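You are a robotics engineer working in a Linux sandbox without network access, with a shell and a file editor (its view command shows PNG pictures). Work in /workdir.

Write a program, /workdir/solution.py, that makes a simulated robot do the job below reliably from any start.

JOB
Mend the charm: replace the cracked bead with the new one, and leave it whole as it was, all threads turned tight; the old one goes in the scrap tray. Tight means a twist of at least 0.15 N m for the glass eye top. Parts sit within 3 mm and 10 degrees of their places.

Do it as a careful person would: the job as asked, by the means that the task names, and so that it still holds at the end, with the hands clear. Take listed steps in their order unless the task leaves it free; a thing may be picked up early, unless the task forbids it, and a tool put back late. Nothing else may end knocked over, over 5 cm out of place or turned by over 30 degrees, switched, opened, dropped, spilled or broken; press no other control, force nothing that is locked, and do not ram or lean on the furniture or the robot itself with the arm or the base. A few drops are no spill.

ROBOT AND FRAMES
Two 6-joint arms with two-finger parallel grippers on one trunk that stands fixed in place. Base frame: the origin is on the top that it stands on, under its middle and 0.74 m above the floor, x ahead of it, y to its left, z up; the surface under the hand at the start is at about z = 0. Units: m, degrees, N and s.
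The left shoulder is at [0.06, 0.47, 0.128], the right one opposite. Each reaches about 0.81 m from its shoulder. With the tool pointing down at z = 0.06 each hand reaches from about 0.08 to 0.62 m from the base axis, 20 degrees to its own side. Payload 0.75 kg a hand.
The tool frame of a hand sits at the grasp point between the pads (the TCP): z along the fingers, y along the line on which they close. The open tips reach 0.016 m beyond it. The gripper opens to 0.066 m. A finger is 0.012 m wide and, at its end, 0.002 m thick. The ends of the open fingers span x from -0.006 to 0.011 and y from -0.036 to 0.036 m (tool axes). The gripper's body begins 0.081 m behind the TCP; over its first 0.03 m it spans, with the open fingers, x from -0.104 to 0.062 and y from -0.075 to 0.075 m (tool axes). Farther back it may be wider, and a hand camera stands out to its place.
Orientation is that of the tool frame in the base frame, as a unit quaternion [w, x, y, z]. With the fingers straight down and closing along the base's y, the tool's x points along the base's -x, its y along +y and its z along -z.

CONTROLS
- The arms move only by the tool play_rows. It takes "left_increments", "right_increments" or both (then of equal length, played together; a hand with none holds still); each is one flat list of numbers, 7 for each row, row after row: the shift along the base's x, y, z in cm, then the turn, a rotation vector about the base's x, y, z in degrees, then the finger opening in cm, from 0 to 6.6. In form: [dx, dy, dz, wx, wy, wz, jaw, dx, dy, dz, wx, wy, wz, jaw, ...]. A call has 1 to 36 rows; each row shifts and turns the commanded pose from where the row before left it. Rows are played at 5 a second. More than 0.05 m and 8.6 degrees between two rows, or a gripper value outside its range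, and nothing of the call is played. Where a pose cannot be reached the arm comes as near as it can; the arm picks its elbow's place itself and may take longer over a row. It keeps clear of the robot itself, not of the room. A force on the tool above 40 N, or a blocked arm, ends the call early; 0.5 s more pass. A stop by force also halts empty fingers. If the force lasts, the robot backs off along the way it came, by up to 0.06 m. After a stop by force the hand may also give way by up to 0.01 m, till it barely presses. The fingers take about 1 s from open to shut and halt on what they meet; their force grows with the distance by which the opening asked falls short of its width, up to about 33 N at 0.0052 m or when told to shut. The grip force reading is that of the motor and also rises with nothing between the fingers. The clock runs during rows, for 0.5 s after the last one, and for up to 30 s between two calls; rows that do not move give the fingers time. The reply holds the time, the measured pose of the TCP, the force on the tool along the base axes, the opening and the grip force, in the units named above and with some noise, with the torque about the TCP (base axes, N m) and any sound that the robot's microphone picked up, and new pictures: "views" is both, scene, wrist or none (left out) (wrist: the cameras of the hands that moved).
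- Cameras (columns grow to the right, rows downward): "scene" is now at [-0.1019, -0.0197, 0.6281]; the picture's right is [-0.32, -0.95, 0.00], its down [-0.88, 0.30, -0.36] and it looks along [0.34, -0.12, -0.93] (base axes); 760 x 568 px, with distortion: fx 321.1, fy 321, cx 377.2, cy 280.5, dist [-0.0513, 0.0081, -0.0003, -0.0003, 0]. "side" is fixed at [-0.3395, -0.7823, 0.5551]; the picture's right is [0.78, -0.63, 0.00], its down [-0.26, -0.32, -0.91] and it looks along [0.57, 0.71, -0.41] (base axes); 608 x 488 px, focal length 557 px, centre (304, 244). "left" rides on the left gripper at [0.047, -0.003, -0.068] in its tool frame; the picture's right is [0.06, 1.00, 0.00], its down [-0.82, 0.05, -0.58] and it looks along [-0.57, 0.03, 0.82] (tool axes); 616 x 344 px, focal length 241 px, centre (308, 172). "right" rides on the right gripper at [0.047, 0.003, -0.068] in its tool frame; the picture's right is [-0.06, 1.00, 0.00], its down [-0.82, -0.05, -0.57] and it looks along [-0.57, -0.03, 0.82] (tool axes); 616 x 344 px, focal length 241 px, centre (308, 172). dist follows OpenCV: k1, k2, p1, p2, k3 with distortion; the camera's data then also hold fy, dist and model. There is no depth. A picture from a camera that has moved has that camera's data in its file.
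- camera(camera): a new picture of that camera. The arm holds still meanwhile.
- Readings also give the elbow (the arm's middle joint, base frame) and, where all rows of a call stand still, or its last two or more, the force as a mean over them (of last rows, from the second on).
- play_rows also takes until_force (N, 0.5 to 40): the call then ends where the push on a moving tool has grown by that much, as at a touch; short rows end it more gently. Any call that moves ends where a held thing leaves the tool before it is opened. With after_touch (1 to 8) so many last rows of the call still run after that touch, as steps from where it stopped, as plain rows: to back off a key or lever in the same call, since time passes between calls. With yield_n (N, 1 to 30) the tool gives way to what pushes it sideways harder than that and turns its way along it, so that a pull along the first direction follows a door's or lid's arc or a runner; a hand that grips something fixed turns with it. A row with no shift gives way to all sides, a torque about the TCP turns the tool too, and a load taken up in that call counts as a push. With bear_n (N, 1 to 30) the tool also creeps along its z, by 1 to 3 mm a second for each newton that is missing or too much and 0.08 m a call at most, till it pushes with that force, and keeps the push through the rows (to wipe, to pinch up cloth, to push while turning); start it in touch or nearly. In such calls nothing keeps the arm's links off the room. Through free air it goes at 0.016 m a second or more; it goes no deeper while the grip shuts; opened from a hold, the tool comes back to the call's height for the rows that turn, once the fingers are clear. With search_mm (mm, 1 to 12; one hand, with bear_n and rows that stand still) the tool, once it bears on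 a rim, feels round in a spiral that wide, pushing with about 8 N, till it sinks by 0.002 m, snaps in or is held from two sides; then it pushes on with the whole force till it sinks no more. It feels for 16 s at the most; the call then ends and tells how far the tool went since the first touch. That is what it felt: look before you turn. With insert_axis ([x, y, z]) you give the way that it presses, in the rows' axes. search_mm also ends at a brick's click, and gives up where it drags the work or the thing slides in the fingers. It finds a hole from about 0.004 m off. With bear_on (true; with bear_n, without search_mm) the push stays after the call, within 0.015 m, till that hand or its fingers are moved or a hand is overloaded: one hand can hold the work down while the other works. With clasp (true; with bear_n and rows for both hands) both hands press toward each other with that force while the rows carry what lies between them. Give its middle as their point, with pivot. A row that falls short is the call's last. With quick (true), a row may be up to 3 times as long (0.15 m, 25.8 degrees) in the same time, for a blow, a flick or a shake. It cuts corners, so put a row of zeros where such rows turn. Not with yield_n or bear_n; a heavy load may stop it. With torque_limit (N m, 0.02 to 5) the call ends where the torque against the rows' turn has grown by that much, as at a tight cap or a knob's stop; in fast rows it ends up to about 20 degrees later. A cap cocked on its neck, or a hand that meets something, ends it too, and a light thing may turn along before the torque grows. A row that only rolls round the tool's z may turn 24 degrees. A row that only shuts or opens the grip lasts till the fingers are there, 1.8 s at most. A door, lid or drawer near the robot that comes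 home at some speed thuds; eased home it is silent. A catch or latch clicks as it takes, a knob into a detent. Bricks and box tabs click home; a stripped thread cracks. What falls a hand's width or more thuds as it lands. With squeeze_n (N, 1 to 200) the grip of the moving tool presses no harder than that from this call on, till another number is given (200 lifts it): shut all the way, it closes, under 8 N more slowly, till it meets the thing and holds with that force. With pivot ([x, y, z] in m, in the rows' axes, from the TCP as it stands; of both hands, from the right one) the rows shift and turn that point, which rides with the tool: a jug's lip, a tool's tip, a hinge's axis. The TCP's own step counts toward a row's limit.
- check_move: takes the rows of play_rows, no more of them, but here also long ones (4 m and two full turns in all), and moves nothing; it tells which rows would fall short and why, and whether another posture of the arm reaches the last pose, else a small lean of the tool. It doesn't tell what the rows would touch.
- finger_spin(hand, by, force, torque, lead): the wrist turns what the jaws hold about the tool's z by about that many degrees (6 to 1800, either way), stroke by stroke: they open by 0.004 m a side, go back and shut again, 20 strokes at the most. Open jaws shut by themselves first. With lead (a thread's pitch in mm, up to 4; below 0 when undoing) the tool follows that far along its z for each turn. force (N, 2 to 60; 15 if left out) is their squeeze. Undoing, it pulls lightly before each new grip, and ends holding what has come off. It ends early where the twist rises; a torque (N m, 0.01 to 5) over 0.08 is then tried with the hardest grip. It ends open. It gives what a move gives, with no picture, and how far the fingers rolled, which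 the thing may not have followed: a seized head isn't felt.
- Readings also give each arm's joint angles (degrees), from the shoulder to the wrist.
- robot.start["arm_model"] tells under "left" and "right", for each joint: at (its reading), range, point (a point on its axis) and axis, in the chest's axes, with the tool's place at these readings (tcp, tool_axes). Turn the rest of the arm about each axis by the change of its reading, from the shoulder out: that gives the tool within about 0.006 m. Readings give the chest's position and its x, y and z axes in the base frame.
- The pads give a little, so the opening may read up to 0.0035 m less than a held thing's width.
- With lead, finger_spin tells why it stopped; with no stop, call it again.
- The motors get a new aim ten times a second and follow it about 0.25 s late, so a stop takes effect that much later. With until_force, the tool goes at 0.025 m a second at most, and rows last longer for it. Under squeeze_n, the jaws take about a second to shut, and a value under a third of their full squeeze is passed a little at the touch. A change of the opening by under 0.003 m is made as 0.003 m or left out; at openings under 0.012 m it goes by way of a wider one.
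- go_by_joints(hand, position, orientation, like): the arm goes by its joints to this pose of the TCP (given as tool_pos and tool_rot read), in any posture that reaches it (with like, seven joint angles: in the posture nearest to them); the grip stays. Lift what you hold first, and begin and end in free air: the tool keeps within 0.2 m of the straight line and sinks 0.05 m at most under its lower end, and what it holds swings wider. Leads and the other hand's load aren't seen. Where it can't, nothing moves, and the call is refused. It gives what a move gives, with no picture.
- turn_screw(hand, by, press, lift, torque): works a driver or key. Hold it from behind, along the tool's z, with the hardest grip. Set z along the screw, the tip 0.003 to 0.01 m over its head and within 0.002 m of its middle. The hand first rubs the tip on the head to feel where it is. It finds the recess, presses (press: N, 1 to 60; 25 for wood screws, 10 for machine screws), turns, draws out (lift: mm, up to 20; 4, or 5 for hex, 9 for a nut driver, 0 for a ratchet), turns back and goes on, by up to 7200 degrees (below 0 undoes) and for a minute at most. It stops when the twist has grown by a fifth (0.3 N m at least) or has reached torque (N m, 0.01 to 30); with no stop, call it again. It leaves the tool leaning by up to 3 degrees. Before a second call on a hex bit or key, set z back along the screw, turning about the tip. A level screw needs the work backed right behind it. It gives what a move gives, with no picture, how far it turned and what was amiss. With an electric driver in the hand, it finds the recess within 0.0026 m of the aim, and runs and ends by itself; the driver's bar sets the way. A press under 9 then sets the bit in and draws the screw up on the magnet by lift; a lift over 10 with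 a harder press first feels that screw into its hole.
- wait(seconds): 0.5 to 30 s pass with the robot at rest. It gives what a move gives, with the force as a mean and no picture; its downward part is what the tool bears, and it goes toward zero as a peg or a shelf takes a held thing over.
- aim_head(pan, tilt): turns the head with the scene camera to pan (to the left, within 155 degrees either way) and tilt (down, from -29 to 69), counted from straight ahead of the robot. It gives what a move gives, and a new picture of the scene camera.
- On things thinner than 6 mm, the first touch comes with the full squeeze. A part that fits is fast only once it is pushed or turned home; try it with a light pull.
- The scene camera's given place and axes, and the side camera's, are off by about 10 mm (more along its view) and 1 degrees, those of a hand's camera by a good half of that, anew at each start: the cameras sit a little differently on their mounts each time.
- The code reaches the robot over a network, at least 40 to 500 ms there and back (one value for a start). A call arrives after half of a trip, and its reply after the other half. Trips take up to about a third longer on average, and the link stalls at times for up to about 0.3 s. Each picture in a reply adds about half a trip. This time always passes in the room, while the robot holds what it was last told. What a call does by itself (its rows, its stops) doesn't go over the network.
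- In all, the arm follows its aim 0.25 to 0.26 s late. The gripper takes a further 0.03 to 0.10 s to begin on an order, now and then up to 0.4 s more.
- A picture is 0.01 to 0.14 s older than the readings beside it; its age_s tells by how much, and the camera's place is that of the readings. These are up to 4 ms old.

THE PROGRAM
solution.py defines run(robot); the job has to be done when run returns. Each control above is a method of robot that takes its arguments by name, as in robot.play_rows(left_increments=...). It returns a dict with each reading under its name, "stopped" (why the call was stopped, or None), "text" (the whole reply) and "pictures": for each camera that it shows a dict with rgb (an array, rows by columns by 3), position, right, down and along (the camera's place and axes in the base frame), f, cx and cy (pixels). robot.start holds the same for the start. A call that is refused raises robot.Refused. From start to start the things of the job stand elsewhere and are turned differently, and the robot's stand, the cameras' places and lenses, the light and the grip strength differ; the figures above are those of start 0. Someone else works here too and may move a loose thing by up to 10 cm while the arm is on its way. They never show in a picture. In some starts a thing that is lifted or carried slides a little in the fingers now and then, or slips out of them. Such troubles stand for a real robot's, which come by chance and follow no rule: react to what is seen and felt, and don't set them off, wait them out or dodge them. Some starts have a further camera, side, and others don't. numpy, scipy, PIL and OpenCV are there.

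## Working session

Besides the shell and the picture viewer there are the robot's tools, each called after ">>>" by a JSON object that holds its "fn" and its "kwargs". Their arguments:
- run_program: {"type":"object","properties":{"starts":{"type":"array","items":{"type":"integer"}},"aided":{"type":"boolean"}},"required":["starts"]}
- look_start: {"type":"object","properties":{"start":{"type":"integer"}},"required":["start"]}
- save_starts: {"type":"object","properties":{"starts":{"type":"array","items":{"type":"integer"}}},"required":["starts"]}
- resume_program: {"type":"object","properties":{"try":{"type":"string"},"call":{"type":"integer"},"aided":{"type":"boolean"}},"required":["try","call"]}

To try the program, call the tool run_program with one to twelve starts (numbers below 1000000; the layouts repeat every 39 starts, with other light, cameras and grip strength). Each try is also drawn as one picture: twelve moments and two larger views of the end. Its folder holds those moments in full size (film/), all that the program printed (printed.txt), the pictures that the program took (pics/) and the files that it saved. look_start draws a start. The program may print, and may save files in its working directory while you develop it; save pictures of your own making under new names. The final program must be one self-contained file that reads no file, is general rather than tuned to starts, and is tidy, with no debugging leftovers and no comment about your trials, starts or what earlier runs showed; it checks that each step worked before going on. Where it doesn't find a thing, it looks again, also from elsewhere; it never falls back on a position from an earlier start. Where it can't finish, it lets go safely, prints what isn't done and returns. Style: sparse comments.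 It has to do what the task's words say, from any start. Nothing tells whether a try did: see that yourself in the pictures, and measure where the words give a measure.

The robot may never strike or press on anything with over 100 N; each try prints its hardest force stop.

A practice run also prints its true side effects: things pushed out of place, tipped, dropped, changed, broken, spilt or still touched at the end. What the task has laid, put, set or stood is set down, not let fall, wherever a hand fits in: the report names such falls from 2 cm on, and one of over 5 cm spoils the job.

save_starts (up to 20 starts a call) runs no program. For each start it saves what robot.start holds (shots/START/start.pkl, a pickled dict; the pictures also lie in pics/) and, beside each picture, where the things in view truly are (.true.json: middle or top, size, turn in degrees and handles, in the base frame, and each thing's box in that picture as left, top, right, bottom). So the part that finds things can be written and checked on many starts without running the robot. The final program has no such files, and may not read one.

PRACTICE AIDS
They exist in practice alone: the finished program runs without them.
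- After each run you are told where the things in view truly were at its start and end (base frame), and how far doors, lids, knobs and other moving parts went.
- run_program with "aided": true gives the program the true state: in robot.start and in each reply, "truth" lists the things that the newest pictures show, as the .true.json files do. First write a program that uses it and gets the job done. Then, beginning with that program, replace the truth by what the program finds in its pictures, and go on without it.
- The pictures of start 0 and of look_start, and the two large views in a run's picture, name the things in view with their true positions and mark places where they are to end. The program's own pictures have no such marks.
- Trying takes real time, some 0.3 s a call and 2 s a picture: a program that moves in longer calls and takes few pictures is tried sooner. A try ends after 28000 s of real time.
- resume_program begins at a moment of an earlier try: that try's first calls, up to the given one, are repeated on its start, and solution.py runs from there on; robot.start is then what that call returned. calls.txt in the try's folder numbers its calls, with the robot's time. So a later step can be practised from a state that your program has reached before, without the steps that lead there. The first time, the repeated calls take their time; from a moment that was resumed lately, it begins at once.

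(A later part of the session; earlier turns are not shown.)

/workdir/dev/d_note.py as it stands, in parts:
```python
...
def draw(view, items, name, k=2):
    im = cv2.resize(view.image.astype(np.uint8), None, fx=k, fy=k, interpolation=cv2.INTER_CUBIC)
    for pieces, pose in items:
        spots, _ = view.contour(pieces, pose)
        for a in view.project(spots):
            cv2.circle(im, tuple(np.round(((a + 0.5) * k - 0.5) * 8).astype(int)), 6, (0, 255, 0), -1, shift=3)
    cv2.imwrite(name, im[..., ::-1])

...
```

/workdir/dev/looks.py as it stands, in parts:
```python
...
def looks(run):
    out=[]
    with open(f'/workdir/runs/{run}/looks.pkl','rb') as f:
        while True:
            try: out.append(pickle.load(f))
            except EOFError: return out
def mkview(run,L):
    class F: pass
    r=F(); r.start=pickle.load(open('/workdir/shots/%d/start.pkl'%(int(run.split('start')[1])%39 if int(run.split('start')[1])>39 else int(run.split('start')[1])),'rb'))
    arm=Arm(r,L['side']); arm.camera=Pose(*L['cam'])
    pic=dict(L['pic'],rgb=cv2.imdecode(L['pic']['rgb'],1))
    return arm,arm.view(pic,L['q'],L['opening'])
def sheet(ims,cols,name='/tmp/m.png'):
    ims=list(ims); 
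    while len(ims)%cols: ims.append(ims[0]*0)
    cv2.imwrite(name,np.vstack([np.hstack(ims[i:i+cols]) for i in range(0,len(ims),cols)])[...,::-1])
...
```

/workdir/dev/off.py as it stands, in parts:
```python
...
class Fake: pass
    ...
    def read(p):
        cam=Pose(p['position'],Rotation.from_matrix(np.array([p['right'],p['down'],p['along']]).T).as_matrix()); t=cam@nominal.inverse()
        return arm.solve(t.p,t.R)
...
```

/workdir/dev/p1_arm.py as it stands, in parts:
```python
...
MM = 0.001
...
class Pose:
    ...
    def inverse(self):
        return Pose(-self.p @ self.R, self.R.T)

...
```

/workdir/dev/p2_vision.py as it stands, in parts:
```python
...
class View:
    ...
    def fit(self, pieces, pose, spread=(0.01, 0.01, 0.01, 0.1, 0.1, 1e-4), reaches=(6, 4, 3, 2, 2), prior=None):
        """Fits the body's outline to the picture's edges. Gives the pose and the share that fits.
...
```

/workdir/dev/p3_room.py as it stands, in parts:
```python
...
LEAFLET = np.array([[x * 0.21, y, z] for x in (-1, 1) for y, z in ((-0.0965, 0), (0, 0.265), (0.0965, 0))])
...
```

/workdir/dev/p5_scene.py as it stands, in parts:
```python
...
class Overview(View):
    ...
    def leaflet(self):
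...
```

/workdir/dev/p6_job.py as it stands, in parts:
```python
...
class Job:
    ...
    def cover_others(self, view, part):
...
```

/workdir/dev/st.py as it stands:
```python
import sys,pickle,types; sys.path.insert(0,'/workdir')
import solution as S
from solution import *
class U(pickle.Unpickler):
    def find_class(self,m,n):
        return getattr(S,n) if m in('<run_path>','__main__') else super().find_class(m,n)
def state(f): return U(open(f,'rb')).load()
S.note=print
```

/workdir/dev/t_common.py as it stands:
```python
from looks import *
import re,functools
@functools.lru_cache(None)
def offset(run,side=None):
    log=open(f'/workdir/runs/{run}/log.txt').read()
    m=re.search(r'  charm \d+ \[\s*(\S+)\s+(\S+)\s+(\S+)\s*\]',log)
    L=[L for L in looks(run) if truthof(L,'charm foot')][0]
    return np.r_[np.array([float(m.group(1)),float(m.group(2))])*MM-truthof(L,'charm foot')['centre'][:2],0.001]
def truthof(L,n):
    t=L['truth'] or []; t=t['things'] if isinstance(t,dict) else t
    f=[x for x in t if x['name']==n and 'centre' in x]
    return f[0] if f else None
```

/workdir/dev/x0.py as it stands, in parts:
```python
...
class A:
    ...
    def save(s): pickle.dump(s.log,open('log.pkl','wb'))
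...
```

View /tmp/m.png

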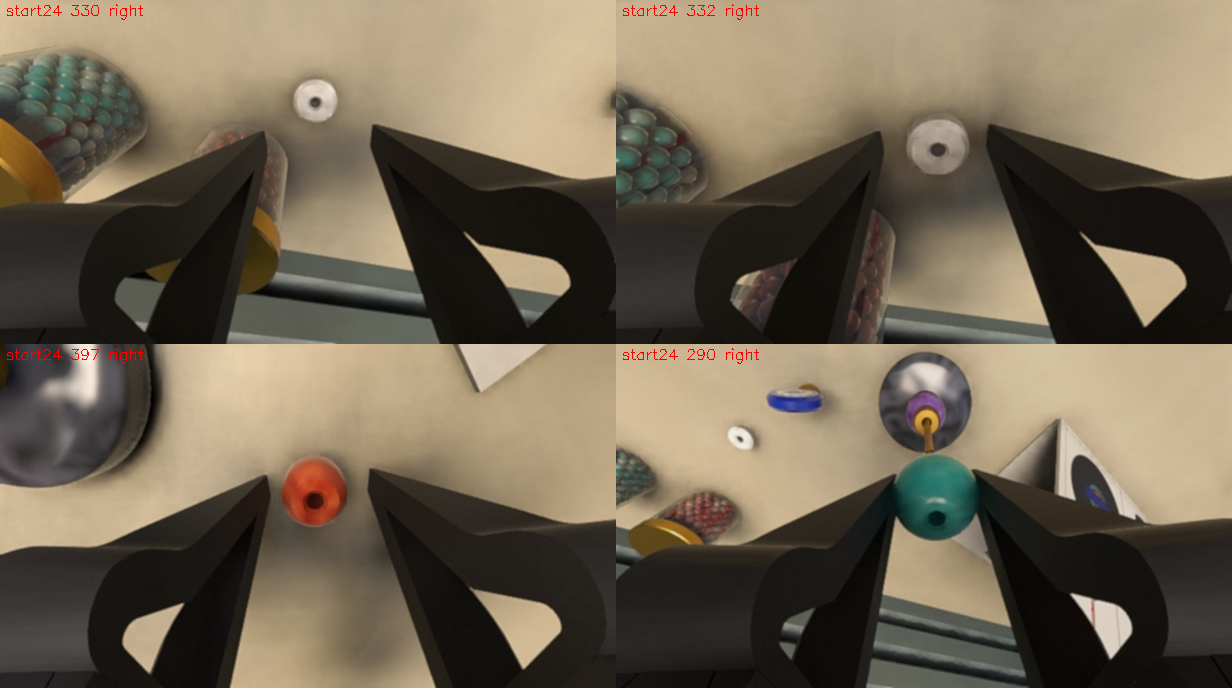

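```bash
cd /workdir; python3 - <<'E'
import sys; sys.path.insert(0,'dev')
from t_common import *
from st import state
j=state('runs/022_start24/state_389.pkl')
L=[L for L in looks('022_start24') if L['n']==397][0]
arm,v=mkview('022_start24',L)
j.cover_others(v,j.carnelian)
print(v.pose.inverse()(j.leaflet(LEAFLET)))
im=v.image*(1-0.6*v.hidden[...,None])
L=[L for L in looks('022_start24') if L['n']==290][0]
arm,v=mkview('022_start24',L)
ims=[im.astype(np.uint8)]
for p in ([1.9,0.1,7.5],[3.2,0,6.1]):
    pose,share=v.fit(j.new.pieces,v.tool@Pose(np.array(p)*MM,np.diag([-1,1,-1.])),(0.003,)*3+(1e-4,)*3)
    print((v.tool.inverse()@pose).p/MM,share)
    draw(v,[(j.new.pieces,pose)],'/tmp/d.png',3); ims.append(cv2.imread('/tmp/d.png')[290:634,806:1114,::-1])
sheet([ims[0],np.hstack(ims[1:])],2)
E
```

```text
[[ 0.3 -0.4 -0.1]
 [ 0.3 -0.2 -0.3]
 [ 0.4 -0.3 -0. ]
 [-0.1 -0.2  0. ]
 [-0.   0.  -0.2]
 [ 0.1 -0.   0.1]]
[1.9 0.1 7.5] 0.9629629629629629
[1.9 0.1 7.5] 0.9629629629629629
```

View /tmp/m.png

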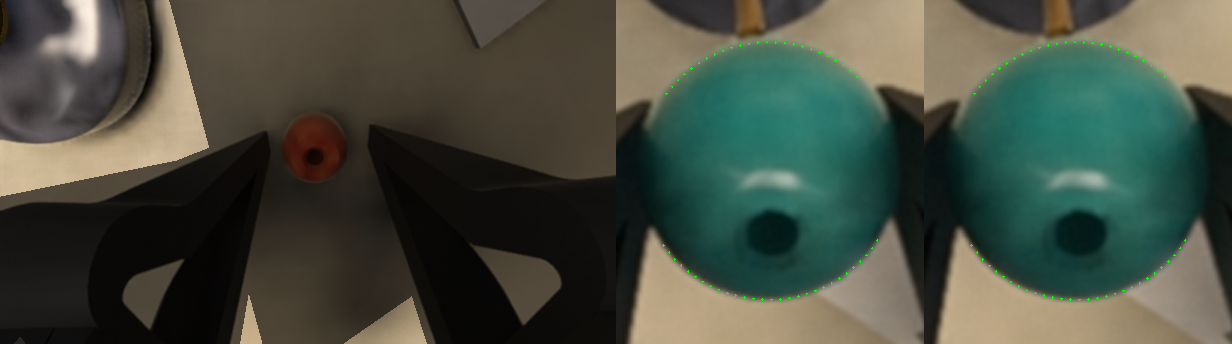

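```bash
cd /workdir; python3 - <<'E'
import sys,re; sys.path.insert(0,'dev')
from t_common import *
for s in (29,22,2,25,31):
    run=f'022_start{s}'; out=[]; last=None
    for L in looks(run):
        t=truthof(L,'charm foot')
        if not t: continue
        c=np.r_[np.array(t['centre'][:2])*1000,t['yaw']]
        if last is None: first=last=c
        if np.abs(c-last).max()>=2: out.append('%d:%d,%d,%d'%(L['n'],*(c-first))); last=c
    print(s,' '.join(out)); print('   ',re.findall(r'== call (\d+)',open(f'runs/{run}/log.txt').read()))
E
grep -h "on rod?" runs/022_*/log.txt | awk '{k=$3; a[k]=a[k]" "$NF} END{for(k in a) print k,a[k]}'; for s in 2 22 20 25 10 29 15 21 24 32 31; do echo $s $(grep "  top" runs/022_start$s/log.txt | sed -n 3p | cut -c6-) "|" $(grep "  top" runs/022_start$s/log.txt | tail -1| cut -c6-) "|" $(grep "turned True" runs/022_start$s/log.txt | cut -c15-100) minshare $(grep "  top" runs/022_start$s/log.txt | awk '{print $NF}' | sort | head -1) $(grep -c "miss" runs/022_start$s/log.txt) $(grep -c "lowered" runs/022_start$s/log.txt); done; grep -h cracks runs/022_*/log.txt | sort | uniq -c
```

```text
29 47:-1,2,-1 73:-2,5,3 133:-2,4,5 430:-3,6,5 439:-4,10,4 464:-7,15,4 472:-8,18,4 480:-9,20,4 513:-10,22,3
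    ['6', '7', '19', '29', '31', '149', '161', '171', '182', '193', '205', '216', '228', '244', '303', '317', '344', '356', '387', '400', '418', '522']
22 67:-1,5,9 143:-3,4,13
    ['6', '7', '19', '30', '32', '152', '164', '175', '184', '194', '203', '212', '223', '239', '249', '252', '265', '291', '303', '327', '337', '367', '380', '400', '509']
2 103:1,0,2 442:1,-2,2 450:0,1,2 475:-1,3,2 484:-2,6,1 520:-4,8,0
    ['6', '8', '20', '30', '32', '151', '164', '175', '186', '197', '206', '217', '230', '247', '323', '337', '365', '379', '405', '416', '430', '538']
25 46:-1,-3,0 81:0,-3,2 124:0,-3,5 520:1,-5,5
    ['6', '7', '19', '29', '31', '151', '165', '176', '189', '199', '210', '221', '231', '247', '261', '276', '303', '316', '344', '357', '390', '403', '419', '538']
31 101:-2,-2,2 455:-1,-5,2 481:-1,-7,2 499:0,-10,-1 516:1,-10,1
    ['6', '7', '19', '29', '31', '152', '166', '177', '190', '201', '211', '222', '236', '251', '281', '294', '327', '341', '343', '353', '380', '394', '410', '517']
new  0.84 0.54 0.83 0.56 0.82 0.53 0.79 0.46 0.80 0.53 0.79 0.55 0.82 0.48 0.82 0.55 0.77 0.52 0.81 0.49 0.80 0.54
white  0.70 0.28 0.66 0.26 0.60 0.18 0.59 0.06 0.67 0.24 0.72 0.30 0.60 0.12 0.57 0.05 0.60 0.14 0.62 0.14 0.67 0.37
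carnelian  0.56 0.48 0.70 0.58 0.70 0.56 0.71 0.60 0.55 0.56 0.65 0.53 0.70 0.59 0.66 0.53 0.63 0.57 0.61 0.60 0.61 0.60
glass  0.16 0.18 0.28 0.22 0.19 0.19 0.20 0.25 0.20 0.18 0.23 0.19
2 -1.27 112.54 0.96 | -1.55 117.63 0.93 | 79.88 [ 2.2 -3.6 24.7] [0. 1.7 2.4] [ 3. 7. -13.] TRUE rel [ 0. 0. 166.5] til minshare 0.89 18 7
22 -0.98 132.20 0.96 | -1.11 141.04 0.97 | 53.47 [-0.6 4. 24.6] [-0.3 1.6 -2.3] [-14. 10. -4.] TRUE rel [ 0. 0. 166.5] minshare 0.86 12 4
20 -1.20 151.47 0.97 | -1.21 159.59 0.93 | 9.17 [ 0.5 5.1 29. ] [-0.5 -0.4 -0.4] [ 11. -10. -3.] TRUE rel [ 0. 0. 166.5] t minshare 0.89 12 4
25 -1.35 54.07 0.97 | -1.11 60.59 0.97 | -70.82 [ 1. 4.1 24.6] [-0.1 -1. -1.7] [ 26. -12. -9.] TRUE rel [ 0. 0. 166.5] minshare 0.88 13 4
10 -0.93 104.25 0.92 | -1.08 111.82 0.94 | 79.94 [ 0.7 -0.5 24. ] [-0.6 2.4 -0.2] [-31. -12. -9.] TRUE rel [ 0. 0. 166.5] minshare 0.73 13 4
29 -1.15 113.94 0.97 | -1.29 -57.37 0.98 | 79.32 [-0.5 2.1 29.9] [-0.4 1.6 0.6] [-33. -15. -8.] TRUE rel [ 0. 0. 166.5] minshare 0.87 19 6
15 -1.11 93.99 0.95 | -1.49 101.52 0.96 | -70.26 [ 1.6 -1.9 25.8] [0. 0.1 6.3] [ 24. 1. -21.] TRUE rel [ 0. 0. 166.5] ti minshare 0.85 11 4
21 -1.25 83.74 0.98 | -1.38 -85.08 0.95 | 91.59 [ 0.8 -4.2 24.3] [ 0.7 -0.4 6.5] [ 36. 12. -17.] TRUE rel [ 0. 0. 166.5] minshare 0.72 6 4
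24 -1.13 94.01 0.97 | -0.83 100.06 0.98 | 46.65 [ 1.4 0.5 25.6] [-1.3 -0.2 2.6] [ 12. 1. -18.] TRUE rel [ 0. 0. 166.5] minshare 0.86 10 4
32 -1.12 134.41 0.96 | -1.29 142.64 0.96 | 62.15 [-1.1 0.7 32.4] [ 1.3 -0.2 5.5] [-16. -6. -21.] TRUE rel [ 0. 0. 166.5] minshare 0.72 23 6
31 -1.39 129.62 0.98 | -1.21 135.74 0.99 | 37.95 [-0.5 -3.3 23.3] [-0.3 -0.7 0. ] [ 1. -8. -7.] TRUE rel [ 0. 0. 166.5] til minshare 0.84 13 4
      1 cracks cracked bead [5.6 6.2]
     16 cracks new bead [0. 0.]
```

```bash
cd /workdir; ls runs/022_start29 runs/022_start29/film | head -60 | tr '\n' ' '; python3 -c "
from PIL import Image
im=Image.open('runs/022_start29/film.png'); print(im.size)
w,h=im.size
im.crop((0,int(h*0.55),w,h)).save('/tmp/m.png')"
```

```text
runs/022_start29: calls.txt film film.png log.txt looks.pkl pics printed.txt solution.py state_149.pkl state_161.pkl state_171.pkl state_182.pkl state_19.pkl state_193.pkl state_205.pkl state_216.pkl state_228.pkl state_244.pkl state_29.pkl state_303.pkl state_31.pkl state_317.pkl state_344.pkl state_356.pkl state_387.pkl state_400.pkl state_418.pkl state_522.pkl state_6.pkl state_7.pkl  runs/022_start29/film: 00_0s.png 01_32s.png 02_67s.png 03_100s.png 04_141s.png 05_199s.png 06_311s.png 07_435s.png 08_565s.png 09_660s.png 10_771s.png 11_879s.png (1280, 1000)
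```

View /tmp/m.png

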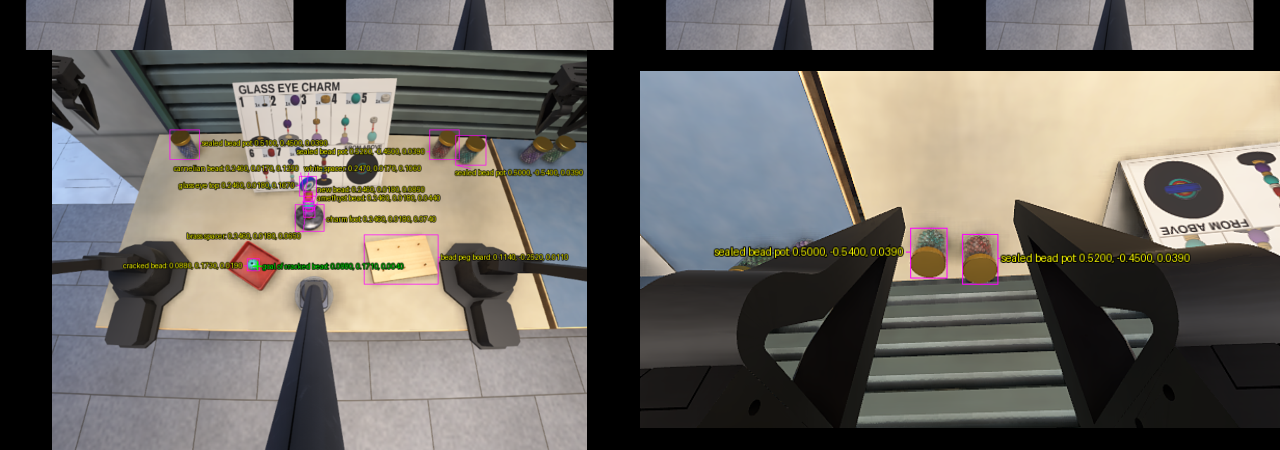

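```bash
cd /workdir; for s in 2 29 32; do echo == $s; grep -B3 "lowered" runs/022_start$s/log.txt | grep -v "^--\|  charm" | cut -c1-125; done; sed -n '/== call 247/,/== call 323/p' runs/022_start2/log.txt | grep -v "  charm" | cut -c1-100 | head -50
```

```text
== 2
  held new bead [ 0.2 -0.2 13.4] [0.  2.5] 0.90 29.80
  miss [-0.3  0.7  1.8] TRUE rel [  0.   -1.  166.5] tilt 1.0 yaw 89 | foot z 0.5 tilt 0.0 yaw -65
lowered [ 0.7  0.6 -4.2] [1.6 4.2 2. ]
  held new bead [ 0.2 -0.2 13.5] [0.  2.6] 0.90 29.80
  miss [-0.1  0.3 -0.6] TRUE rel [ -1.   -3.  168.5] tilt 2.0 yaw 89 | foot z 0.5 tilt 0.0 yaw -65
lowered [-0.1 -1.4 -4.9] [2.5 6.9 1.7]
  held new bead [ 0.1 -0.1 13.7] [0.2 2.2] 0.89 29.80
  miss [-0.1 -0.3  0.5] TRUE rel [  1.    1.  167.5] tilt 1.0 yaw 89 | foot z 0.5 tilt 0.0 yaw -65
lowered [ 0.9  2.5 -2.8] [1.1 3.1 6.3]
  held new bead [-0.2 -0.  14. ] [-0.5  2.3] 0.92 29.80
  miss [ 0.5 -0.4 -0. ] TRUE rel [ -3.    0.  168.5] tilt 2.0 yaw 89 | foot z 0.5 tilt 0.0 yaw -65
lowered [-0.8  0.6 -7.1] [1.9 5.6 1.6]
  held white spacer [ 0.  -0.  11.3] [-0.  -0.3] 0.91 22.60
  miss [-0.4 -0.1  0.2] TRUE rel [  0.    0.  158.5] tilt 1.0 yaw -65 | foot z 0.5 tilt 0.0 yaw -65
lowered [ 1.2 -1.  -7.8] [ 0.7 -1.   1.8]
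  held carnelian bead [ 1.4 -0.  12.9] [0.1 0.1] 0.81 22.70
  miss [-0.5  0.4  1. ] TRUE rel [  0.    0.  165.5] tilt 1.0 yaw 23 | foot z 0.5 tilt 0.0 yaw -65
lowered [ 1.2 -0.1 -8.3] [-1.   0.6  1.8]
  held glass eye top [ 0.  -0.2  5.2] [-0.2  4.3] 0.97 42.60
  miss [-0.2 -0.1  2. ] TRUE rel [  1.    0.  181.5] tilt 1.0 yaw -33 | foot z 0.5 tilt 0.0 yaw -65
lowered [ 0.2  0.5 -5.2] [ 0.5 -3.8  0.3]
== 29
  held new bead [-0.  -0.2  7.6] [0.2 0.9] 0.80 29.60
  miss [-0.4 -0.1  0. ] TRUE rel [  0.   -2.  168.5] tilt 1.0 yaw 141 | foot z 0.5 tilt 0.0 yaw -61
lowered [ 0.4  0.1 -3.5] [1.7 4.7 1.1]
  held new bead [-0.  -0.1  7.6] [0.2 0.1] 0.71 29.60
  miss [ 0.3 -0.3 -0.7] TRUE rel [ -2.   -4.  169.5] tilt 1.0 yaw 142 | foot z 0.5 tilt 0.0 yaw -61
lowered [-1.2 -1.5 -1.6] [1.7 4.8 5. ]
  held new bead [-0.1 -0.1  7.5] [0.5 0.4] 0.82 29.50
  miss [-0.  -0.7  1.1] TRUE rel [  0.    1.  167.5] tilt 0.0 yaw 142 | foot z 0.5 tilt 0.0 yaw -61
lowered [ 0.6  2.2 -6.5] [2.4 5.6 0.6]
  held white spacer [ 5.6 -0.  14.3] [-1.6  0.3] 0.88 22.60
  miss [-0.4  0.4 -0.2] TRUE rel [  0.    0.  158.5] tilt 1.0 yaw -61 | foot z 0.5 tilt 0.0 yaw -61
lowered [ 0.5  0.1 -8.6] [ 2.6 -4.4  0.5]
  held carnelian bead [ 2.6  0.2 11.4] [1.  2.4] 0.86 22.60
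  miss [-0.2  0.2 -1.5] TRUE rel [  0.   -1.  167.5] tilt 2.0 yaw -172 | foot z 0.5 tilt 0.0 yaw -61
lowered [ -0.1  -0.6 -11. ] [ 2.1 -7.   0.8]
  held glass eye top [-0.2  0.  10. ] [-0.2 -4.7] 0.99 42.70
  miss [0.3 0.3 2.1] TRUE rel [  0.    0.  181.5] tilt 1.0 yaw -31 | foot z 0.5 tilt 0.0 yaw -61
lowered [-0.3 -0.4 -5.2] [ 2.9 -7.4  2.5]
== 32
  held new bead [ 3.2 -0.   7.6] [-0.6 -0.4] 0.92 29.70
  miss [ 0.3 -0.3 -0.5] TRUE rel [ -1.    1.  168.5] tilt 1.0 yaw 135 | foot z 0.5 tilt 0.0 yaw -40
lowered [ 0.5 -0.2 -9.1] [ 0.5 -0.8  0.9]
  held white spacer [ 4.4  0.1 14.7] [-1.8 -0. ] 0.78 22.40
  miss [ 0.4 -0.2  0.5] TRUE rel [ -1.    0.  157.5] tilt 1.0 yaw -42 | foot z 0.5 tilt 0.0 yaw -40
lowered [ 0.2 -0.5 -8.3] [0.  0.  1.8]
  held carnelian bead [ 2.9  0.  15.4] [-0.2  0.1] 0.94 22.20
  miss [ 0.4  0.2 -0.3] TRUE rel [  0.    0.  166.5] tilt 0.0 yaw -42 | foot z 0.5 tilt 0.0 yaw -40
lowered [-0.2 -0.7 -7.6] [ 0.6 -1.   1. ]
  held glass eye top [0.5 0.  9.7] [-0.4 -2.9] 0.98 42.70
  miss [-0.8  0.1 -1.2] TRUE rel [  1.    1.  184.5] tilt 1.0 yaw -10 | foot z 0.5 tilt 0.0 yaw -40
lowered [ 1.   0.9 -1.3] [-0.8 -0.4  8.4]
  held glass eye top [0.5 0.  9.7] [-0.4 -2.8] 0.98 42.70
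  miss [ 1.2  0.5 -1.5] TRUE rel [ -1.    3.  184.5] tilt 1.0 yaw -9 | foot z 0.5 tilt 0.0 yaw -40
lowered [ 0.1  1.4 -1.3] [-0.6  1.3 11.5]
  held glass eye top [0.5 0.  9.7] [-0.5 -2.9] 0.98 42.70
  miss [-0.5 -0.1 -1.5] TRUE rel [  1.   -1.  184.5] tilt 1.0 yaw -10 | foot z 0.5 tilt 0.0 yaw -40
lowered [-0.3 -1.4 -5.8] [-0.6  0.1  3.5]
== call 247 clock 414.60 [('crac', 'tray'), ('new ', 'hand'), ('whit', 'table'), ('carn', 'table'), 
  held new bead [-0.4  0.1 14.3] [0.2 1.8] 0.87 29.80
   arrive [ 14  51 -51   1   3  19] [  5  83  88 -14  -7  -1]
  held new bead [ 0.2 -0.1 13.6] [0.  2.4] 0.85 29.80
  miss [ 0.8 -1.5  1.5] TRUE rel [ -1.    1.  166.5] tilt 1.0 yaw 89 | foot z 0.5 tilt 0.0 yaw -65
   arrive [-11  26  -7   2  -7 -24] [ 16 118  52 -13  -5  12]
  held new bead [ 0.2 -0.1 13.5] [0.  2.4] 0.89 29.80
  miss [-0.9 -0.2  1.9] TRUE rel [  1.    0.  166.5] tilt 1.0 yaw 89 | foot z 0.5 tilt 0.0 yaw -65
   arrive [-7 23 -7 -1 34 22] [  7 137  47 -11 -10  -4]
  held new bead [ 0.2 -0.2 13.4] [0.  2.5] 0.90 29.80
  miss [-0.3  0.7  1.8] TRUE rel [  0.   -1.  166.5] tilt 1.0 yaw 89 | foot z 0.5 tilt 0.0 yaw -65
lowered [ 0.7  0.6 -4.2] [1.6 4.2 2. ]
   arrive [ 11  -9 -24  -5 -15  23] [  2 148  50 -12  11   0]
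  held new bead [-0.  -0.  13.8] [0.  2.2] 0.93 29.80
  miss [ 0.2 -1.7 -2. ] TRUE rel [ -1.   -1.  170.5] tilt 2.0 yaw 89 | foot z 0.5 tilt 0.0 yaw -65
   arrive [  5  40 -57  27  36   5] [ 10 142  32 -16   0  17]
  held new bead [ 0.2 -0.2 13.5] [-0.   2.5] 0.92 29.80
  miss [ 1.3 -0.8  0.4] TRUE rel [ -2.   -2.  167.5] tilt 1.0 yaw 89 | foot z 0.5 tilt 0.0 yaw -65
   arrive [ -9 -35  54 -13 -47 -26] [ 14 170  -7   3  26  21]
  held new bead [ 0.2 -0.2 13.5] [0.1 2.5] 0.88 29.80
  miss [-1.   0.5 -0.2] TRUE rel [  0.   -3.  167.5] tilt 2.0 yaw 89 | foot z 0.5 tilt 0.0 yaw -65
   arrive [ -6   1   0 -14   0 -12] [  8 145  31  -6  -7   2]
  held new bead [ 0.2 -0.2 13.5] [0.  2.5] 0.90 29.80
  miss [-1.   0.1 -0. ] TRUE rel [  0.   -3.  167.5] tilt 1.0 yaw 89 | foot z 0.5 tilt 0.0 yaw -65
   arrive [-6 -7  4 21 -8 -1] [  3 147  30 -16  -8  -5]
  held new bead [ 0.2 -0.2 13.5] [0.  2.6] 0.90 29.80
  miss [-0.1  0.3 -0.6] TRUE rel [ -1.   -3.  168.5] tilt 2.0 yaw 89 | foot z 0.5 tilt 0.0 yaw -65
lowered [-0.1 -1.4 -4.9] [2.5 6.9 1.7]
   arrive [  3  17 -10  10 -16  18] [  0 135   9   0  32  -6]
  held new bead [-0.2 -0.  14. ] [0.6 2.1] 0.90 29.80
  miss [ 0.4 -1.6  1.6] TRUE rel [  0.    3.  166.5] tilt 2.0 yaw 89 | foot z 0.5 tilt 0.0 yaw -65
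   arrive [  2  -3  19  -8 -22   1] [  1 147   1   6  20   5]
  held new bead [ 0.1 -0.1 13.7] [0.2 2.2] 0.89 29.80
  miss [-0.1 -0.3  0.5] TRUE rel [  1.    1.  167.5] tilt 1.0 yaw 89 | foot z 0.5 tilt 0.0 yaw -65
lowered [ 0.9  2.5 -2.8] [1.1 3.1 6.3]
   arrive [  0  42 -52 -11   0 -27] [  2 141  16   0  15  15]
  held new bead [ 0.1 -0.1 13.6] [-0.7  2.5] 0.92 29.80
  miss [-0.6 -1.6  1.2] TRUE rel [ -1.    1.  166.5] tilt 1.0 yaw 89 | foot z 0.5 tilt 0.0 yaw -65
   arrive [-3 -6  4 24 -4 16] [  3 171 -20  -7  16  -3]
  held new bead [-0.2 -0.  14. ] [-0.5  2.3] 0.92 29.80
  miss [ 0.5 -0.4 -0. ] TRUE rel [ -3.    0.  168.5] tilt 2.0 yaw 89 | foot z 0.5 tilt 0.0 yaw -65
lowered [-0.8  0.6 -7.1] [1.9 5.6 1.6]
set down new bead False -1.62 [ 0.8  2.4 12. ]
TRUE rel [ 0.   0.  85.5] tilt 0.0 yaw 89 | foot z 0.5 tilt 0.0 yaw -65
on rod? new bead 0.82
== call 323 clock 505.60 [('crac', 'tray'), ('whit', 'table'), ('carn', 'table'), ('glas', 'table')]
```

```bash
cd /workdir; wc -l dev/p*.py dev/d_*.py; cat dev/mk.sh dev/build.sh; cat dev/p1_arm.py
```

```text
  334 dev/p1_arm.py
  390 dev/p2_vision.py
  104 dev/p3_room.py
   58 dev/p4_calib.py
   78 dev/p5_scene.py
  836 dev/p6_job.py
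   55 dev/d_note.py
   38 dev/d_run.py
 1893 total
#!/bin/bash
/workdir/dev/build.sh p1_arm.py p2_vision.py p3_room.py p4_calib.py p5_scene.py p6_job.py d_note.py ${1:-d_run.py}
#!/bin/bash
cd /workdir/dev; cat "$@" > ../solution.py; cd ..; python3 -c "import solution"
"""Mends the glass eye charm: swaps the cracked bead for the new one."""
import cv2
import numpy as np
from scipy.optimize import least_squares
from scipy.sparse.csgraph import dijkstra
from scipy.spatial import ConvexHull
from scipy.spatial.transform import Rotation

MM = 0.001
DEG = np.pi / 180
UP = np.array([0.0, 0.0, 1.0])
OPEN = 0.066


class Trouble(Exception):
    """A step did not work out; it may be tried again."""


# ---------------------------------------------------------------- geometry

def norm(v):
    return np.linalg.norm(v, axis=-1)


def unit(v):
    return v / np.maximum(norm(v), 1e-12)[..., None]


def turn(vector):
    return Rotation.from_rotvec(vector).as_matrix()


def turn_vector(matrix):
    return Rotation.from_matrix(matrix).as_rotvec()


def turn_y(angle):
    return turn(np.multiply.outer(angle, [0.0, 1.0, 0.0]))


def turn_z(angle):
    return turn(np.multiply.outer(angle, UP))


def angle_between(a, b):
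    return np.arccos(np.clip(np.sum(unit(a) * unit(b), -1), -1, 1))


def align(a, b):
    """The shortest rotation that takes direction a to direction b."""
    return turn(unit(np.cross(a, b)) * angle_between(a, b)[..., None])


def heading(angle):
    return np.stack([np.cos(angle), np.sin(angle), 0 * angle], -1)


def downward(yaw, lean=0.0, toward=None):
    """Tool pointing down, its camera looking along yaw, its tips leant toward a heading."""
    toward = yaw if toward is None else toward
    axis = heading(np.asarray(toward, float) - np.pi / 2)
    return turn(axis * np.asarray(lean, float)[..., None]) @ turn_z(yaw) @ np.diag([-1.0, 1.0, -1.0])


class Pose:
    def __init__(self, p, R=None):
        self.p = np.array(p, float)
        self.R = np.eye(3) if R is None else np.array(R, float)

    def __matmul__(self, other):
        return Pose(self.p + self.R @ other.p, self.R @ other.R)

    def __call__(self, points):
        return np.asarray(points) @ self.R.T + self.p

    def inverse(self):
        return Pose(-self.p @ self.R, self.R.T)

    def shifted(self, shift):
        return Pose(self.p + shift, self.R)

    @property
    def axis(self):
        return self.R[:, 2]


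# ---------------------------------------------------------------- arms

class Arm:
    """One arm. Joint angles are in radians, and mirrored for the left arm."""

    LOW = np.array([-30, -98, 27, -130, 14, -170]) * DEG
    HIGH = np.array([170, 66, 168, 130, 121, 170]) * DEG
    PLAY = np.array([0.14, 0.68, 0.32, 0.2, 0.3, 0.18]) * DEG
    STIFFNESS = np.array([265, 227])

    def __init__(self, robot, side):
        self.robot, self.side = robot, side
        model = robot.start["arm_model"][side]
        points = np.array(model["point"]) + [0, 0, robot.start["chest position"][2]]
        self.hand = np.sign(model["axis"][0][2])
        self.low, self.high = self.LOW.copy(), self.HIGH.copy()
        if self.hand < 0:
            self.low[0], self.high[0] = -self.HIGH[0], -self.LOW[0]
        self.shoulder = points[1]
        upper = points[3] - points[1]
        wrist_to_tcp = np.array(model["tcp"]) - model["point"][5]
        self.lengths = norm(upper), norm(points[5] - points[3]), norm(wrist_to_tcp)
        forward = heading(model["at"][0] * DEG * self.hand)
        self.crook = np.arctan2(upper @ forward, upper[2]) - model["at"][1] * DEG
        self.offset = np.zeros(6)
        self.bias = np.zeros(6)
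        self.take(robot.start)
        self.command, self.aim = self.read.copy(), self.read.copy()
        self.rows_played, self.stopped = np.inf, ""
        self.way = np.zeros(6)
        self.jaw = self.gape = OPEN
        self.held = self.hold = self.taken = None
        self.regrip = False
        self.home = Pose([0.28, self.shoulder[1], 0.33], downward(0.0))
        picture = robot.start["pictures"][side]
        axes = np.array([picture["right"], picture["down"], picture["along"]]).T
        camera = Pose(picture["position"], Rotation.from_matrix(axes).as_matrix())
        self.camera = self.pose.inverse() @ camera

    def links(self, q):
        """Elbow, wrist, TCP and tool axes for one or many postures."""
        q = np.moveaxis(q, -1, 0)
        forward = heading(q[0])
        joints, place = [], self.shoulder
        for length, slope in zip(self.lengths, (q[1] + self.crook, q[1] + q[2])):
            place = place + length * (forward * np.sin(slope)[..., None] + UP * np.cos(slope)[..., None])
            joints.append(place)
        R = turn_z(q[0]) @ turn_y(q[1] + q[2]) @ turn_z(q[3]) @ turn_y(q[4]) @ turn_z(q[5])
        return joints[0], joints[1], place + self.lengths[2] * R[..., 2], R

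    def forward(self, q):
        return Pose(*self.links(q)[2:])

    def solve(self, p, R):
        """Postures for one or many tool poses; out of reach, the arm is stretched."""
        a, b, c = self.lengths
        x, y, z = np.moveaxis(p - c * R[..., 2] - self.shoulder, -1, 0)
        waist = (np.arctan2(y, x) * self.hand + np.pi / 2) % (2 * np.pi) - np.pi / 2
        waist = waist * self.hand
        bend = np.arccos(np.clip((x * x + y * y + z * z - a * a - b * b) / (2 * a * b), -1, 1))
        upper = np.arctan2(np.hypot(x, y), z) - np.arctan2(b * np.sin(bend), a + b * np.cos(bend))
        W = np.swapaxes(turn_z(waist) @ turn_y(upper + bend), -1, -2) @ R
        return np.stack([waist, upper - self.crook, bend + self.crook,
                         np.arctan2(W[..., 1, 2], W[..., 0, 2]),
                         np.arccos(np.clip(W[..., 2, 2], -1, 1)),
                         np.arctan2(W[..., 2, 1], -W[..., 2, 0])], -1)

    def slack(self, q):
        """How far the postures are from the nearest joint limit."""
        return np.minimum(q - self.low, self.high - q).min(-1)

    def bearing(self, p):
        return np.arctan2(p[..., 1] - self.shoulder[1], p[..., 0] - self.shoulder[0])

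    def distance(self, p):
        return norm((p - self.shoulder)[..., :2])

    def take(self, reply):
        w, x, y, z = reply[self.side + "_tool_rot"]
        R = Rotation.from_quat([x, y, z, w]).as_matrix()
        self.read = self.solve(np.array(reply[self.side + "_tool_pos"]), R)
        self.opening = reply[self.side + "_opening"]
        self.force = np.array(reply[self.side + "_contact_force"])
        self.torque = np.array(reply[self.side + "_ft_torque"])
        self.reply = reply

    @property
    def q(self):
        return self.read + self.offset

    @property
    def pose(self):
        return self.forward(self.q)

    def rows(self, commands):
        _, _, p, R = self.links(np.vstack([self.command, commands]))
        turns = turn_vector(R[1:] @ np.swapaxes(R[:-1], 1, 2)) / DEG
        rows = np.c_[np.diff(p, axis=0) * 100, turns, np.full(len(turns), self.jaw * 100)]
        return {self.side + "_increments": rows.ravel().tolist()}

    def play(self, commands, **options):
        """Plays joint commands as rows; False if they were cut short."""
        for first in range(0, len(commands), 36):
            part = commands[first:first + 36]
            self.take(self.robot.play_rows(**self.rows(part), **options))
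            self.command = part[-1].copy()
            self.rows_played += len(part)
            self.stopped = self.reply["stopped"] or "out of reach" * ("out of reach" in self.reply["text"])
            if self.stopped:
                note("stop", self.stopped[:100])
                self.command, self.aim, self.rows_played = self.read - self.bias, self.read.copy(), np.inf
                self.way[:] = 0
                if self.held:
                    self.take(self.robot.wait(seconds=1.5))
            self.check_grip()
            if self.stopped:
                return False
        return True

    def take_hold(self, part, pose):
        self.held, self.hold, self.taken, self.regrip = part, self.pose.inverse() @ pose, self.pose.R, False
        part.where = "hand"

    def check_grip(self):
        if self.held and self.opening < 0.005:
            part, self.held = self.held, None
            part.lose(self.pose.p)
            raise Trouble(f"the {part.name} has slipped out of the fingers")

    def get_in_step(self):
        """Rows are relative, so now and then, in free air, the commanded pose is set to a known one."""
        if self.rows_played > 300:
            pose = self.forward(self.command)
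            x, y, z, w = Rotation.from_matrix(pose.R).as_quat()
            self.take(self.robot.go_by_joints(hand=self.side, position=pose.p.tolist(), orientation=[w, x, y, z],
                                              like=self.reply[self.side + "_joint angles"]))
            self.rows_played = self.bias[0] = 0
            self.check_grip()

    def follow(self, path, onward=False, **options):
        """Follows true postures, leading each joint by its friction; onward, it continues the last path."""
        at, command, commands = self.aim if onward else self.read.copy(), self.command.copy(), []
        moved = np.zeros(6, bool)
        for q in np.atleast_2d(path) - self.offset:
            step = np.abs(q - at) > 0.07 * DEG
            self.way[step] = np.sign(q - at)[step]
            at[step] = q[step]
            command[step] = (q - self.bias + self.way * self.PLAY)[step]
            moved |= step
            commands.append(command.copy())
        self.aim = at
        done = self.play(np.array(commands), **options)
        if done and not onward:
            self.bias[moved] += 0.7 * (self.read - at)[moved]
        return done

    def line(self, start, end, step=0.01):
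        """Postures along the straight way between two tool poses."""
        twist = turn_vector(end.R @ start.R.T)
        count = int(max(norm(end.p - start.p) / step, norm(twist) / (5 * DEG))) + 1
        t = np.arange(1, count + 1)[:, None] / count
        return self.solve(start.p + t * (end.p - start.p), turn(t * twist) @ start.R)

    def slide(self, end, step=0.01, **options):
        path = self.line(self.pose, end, step)
        if self.slack(path).min() < -4 * DEG or np.abs(np.diff(path, axis=0, prepend=[self.q])).max() > 0.6:
            raise Trouble("the way is out of reach")
        return self.follow(path, **options)

    def withdraw(self, shift):
        """Shifts the hand as far as the arm can."""
        path = self.line(self.pose, self.pose.shifted(shift), 5 * MM)
        able = np.logical_and.accumulate(self.slack(path) > min(self.slack(self.q), 0) - 1 * DEG)
        if able.any():
            self.follow(path[able])

    def sweep(self, q):
        """Moves all joints evenly to a posture."""
        _, _, p, R = self.links(np.linspace(self.q, q, 21))
        turns = norm(turn_vector(R[1:] @ np.swapaxes(R[:-1], 1, 2)))
        count = int(20 * max(norm(np.diff(p, axis=0)).max() / 0.03, turns.max() / (6.5 * DEG))) + 1
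        return self.follow(np.linspace(self.q, q, count + 1)[1:])

    def arrive(self, end):
        """Comes to a pose and looks. Each joint runs as it does on the way down, so that friction acts alike."""
        q, below = self.solve(np.array([end.p, end.p - 0.01 * UP]), end.R)
        before = q - np.where(below < q - 1e-4, -0.5, 0.5) * DEG
        self.aim = self.read.copy()
        self.follow([*self.line(self.pose, self.forward(before)), before, (before + q) / 2, q], onward=True)
        view = self.look()
        note("   arrive", ((self.read - self.aim) / DEG * 100).astype(int), (self.bias / DEG * 100).astype(int))
        self.bias += 0.7 * (self.read - self.aim)
        return view

    def lower(self, height, free, step=2 * MM, force=5):
        """Goes on straight down, by steps from the free height on; False where it meets something."""
        last = self.forward(self.aim + self.offset)
        start, end = (Pose(np.r_[last.p[:2], min(z, last.p[2])], last.R) for z in (free, height))
        if free < last.p[2] and not self.follow(self.line(last, start, 5 * MM), onward=True):
            return False
        least = self.force[2]
        for q in self.line(start, end, step):
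            if not self.follow(q, onward=True) or self.force[2] > least + force:
                return False
            least = min(least, self.force[2])
        return True

    def settle(self, end, within=0.5 * MM, tries=5):
        for _ in range(tries):
            miss = (end.p - self.pose.p) * [1, 1, 0.4]
            if norm(miss) < within and norm(turn_vector(end.R.T @ self.pose.R)) < 1 * DEG:
                break
            self.slide(end)

    def bear(self, force):
        """Presses straight down from where the hand stands; 0 takes the load off."""
        elbow, _, tcp, _ = self.links(self.read)
        levers = (tcp - [self.shoulder, elbow]) @ heading(self.read[0])
        command = self.command.copy()
        command[1:3] = (self.read - self.bias + self.PLAY * np.sign(force))[1:3] + force * levers / self.STIFFNESS
        self.play(np.linspace(self.command, command, 3)[1:])

    def roll_to(self, angle, step=23 * DEG, **options):
        count = int(abs(angle - self.q[5]) / step) + 1
        path = np.tile(self.command, (count, 1))
        path[:, 5] = np.linspace(self.command[5], angle - self.offset[5], count + 1)[1:]
        return self.play(path, **options)

    def set_jaw(self, width, **options):
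        self.jaw, self.gape = width, width or self.gape
        self.play(self.command[None], **options)

    def picture(self):
        """Takes a picture, with the waist's motor eased so that it does not creep."""
        self.play(np.r_[self.read[0], self.command[1:]][None], views="wrist")
        return self.reply["pictures"][self.side]

    def look(self):
        picture = self.picture()
        return self.view(picture, self.q, self.opening)

    def view(self, picture, q, opening):
        view = Overview(picture, self.forward(q) @ self.camera)
        view.tool = self.forward(q)
        for side in (-1, 1):
            for piece in FINGER:
                view.cover(view.tool((piece + [0, opening / 2, 0]) * [1, side, 1]))
        return view
```

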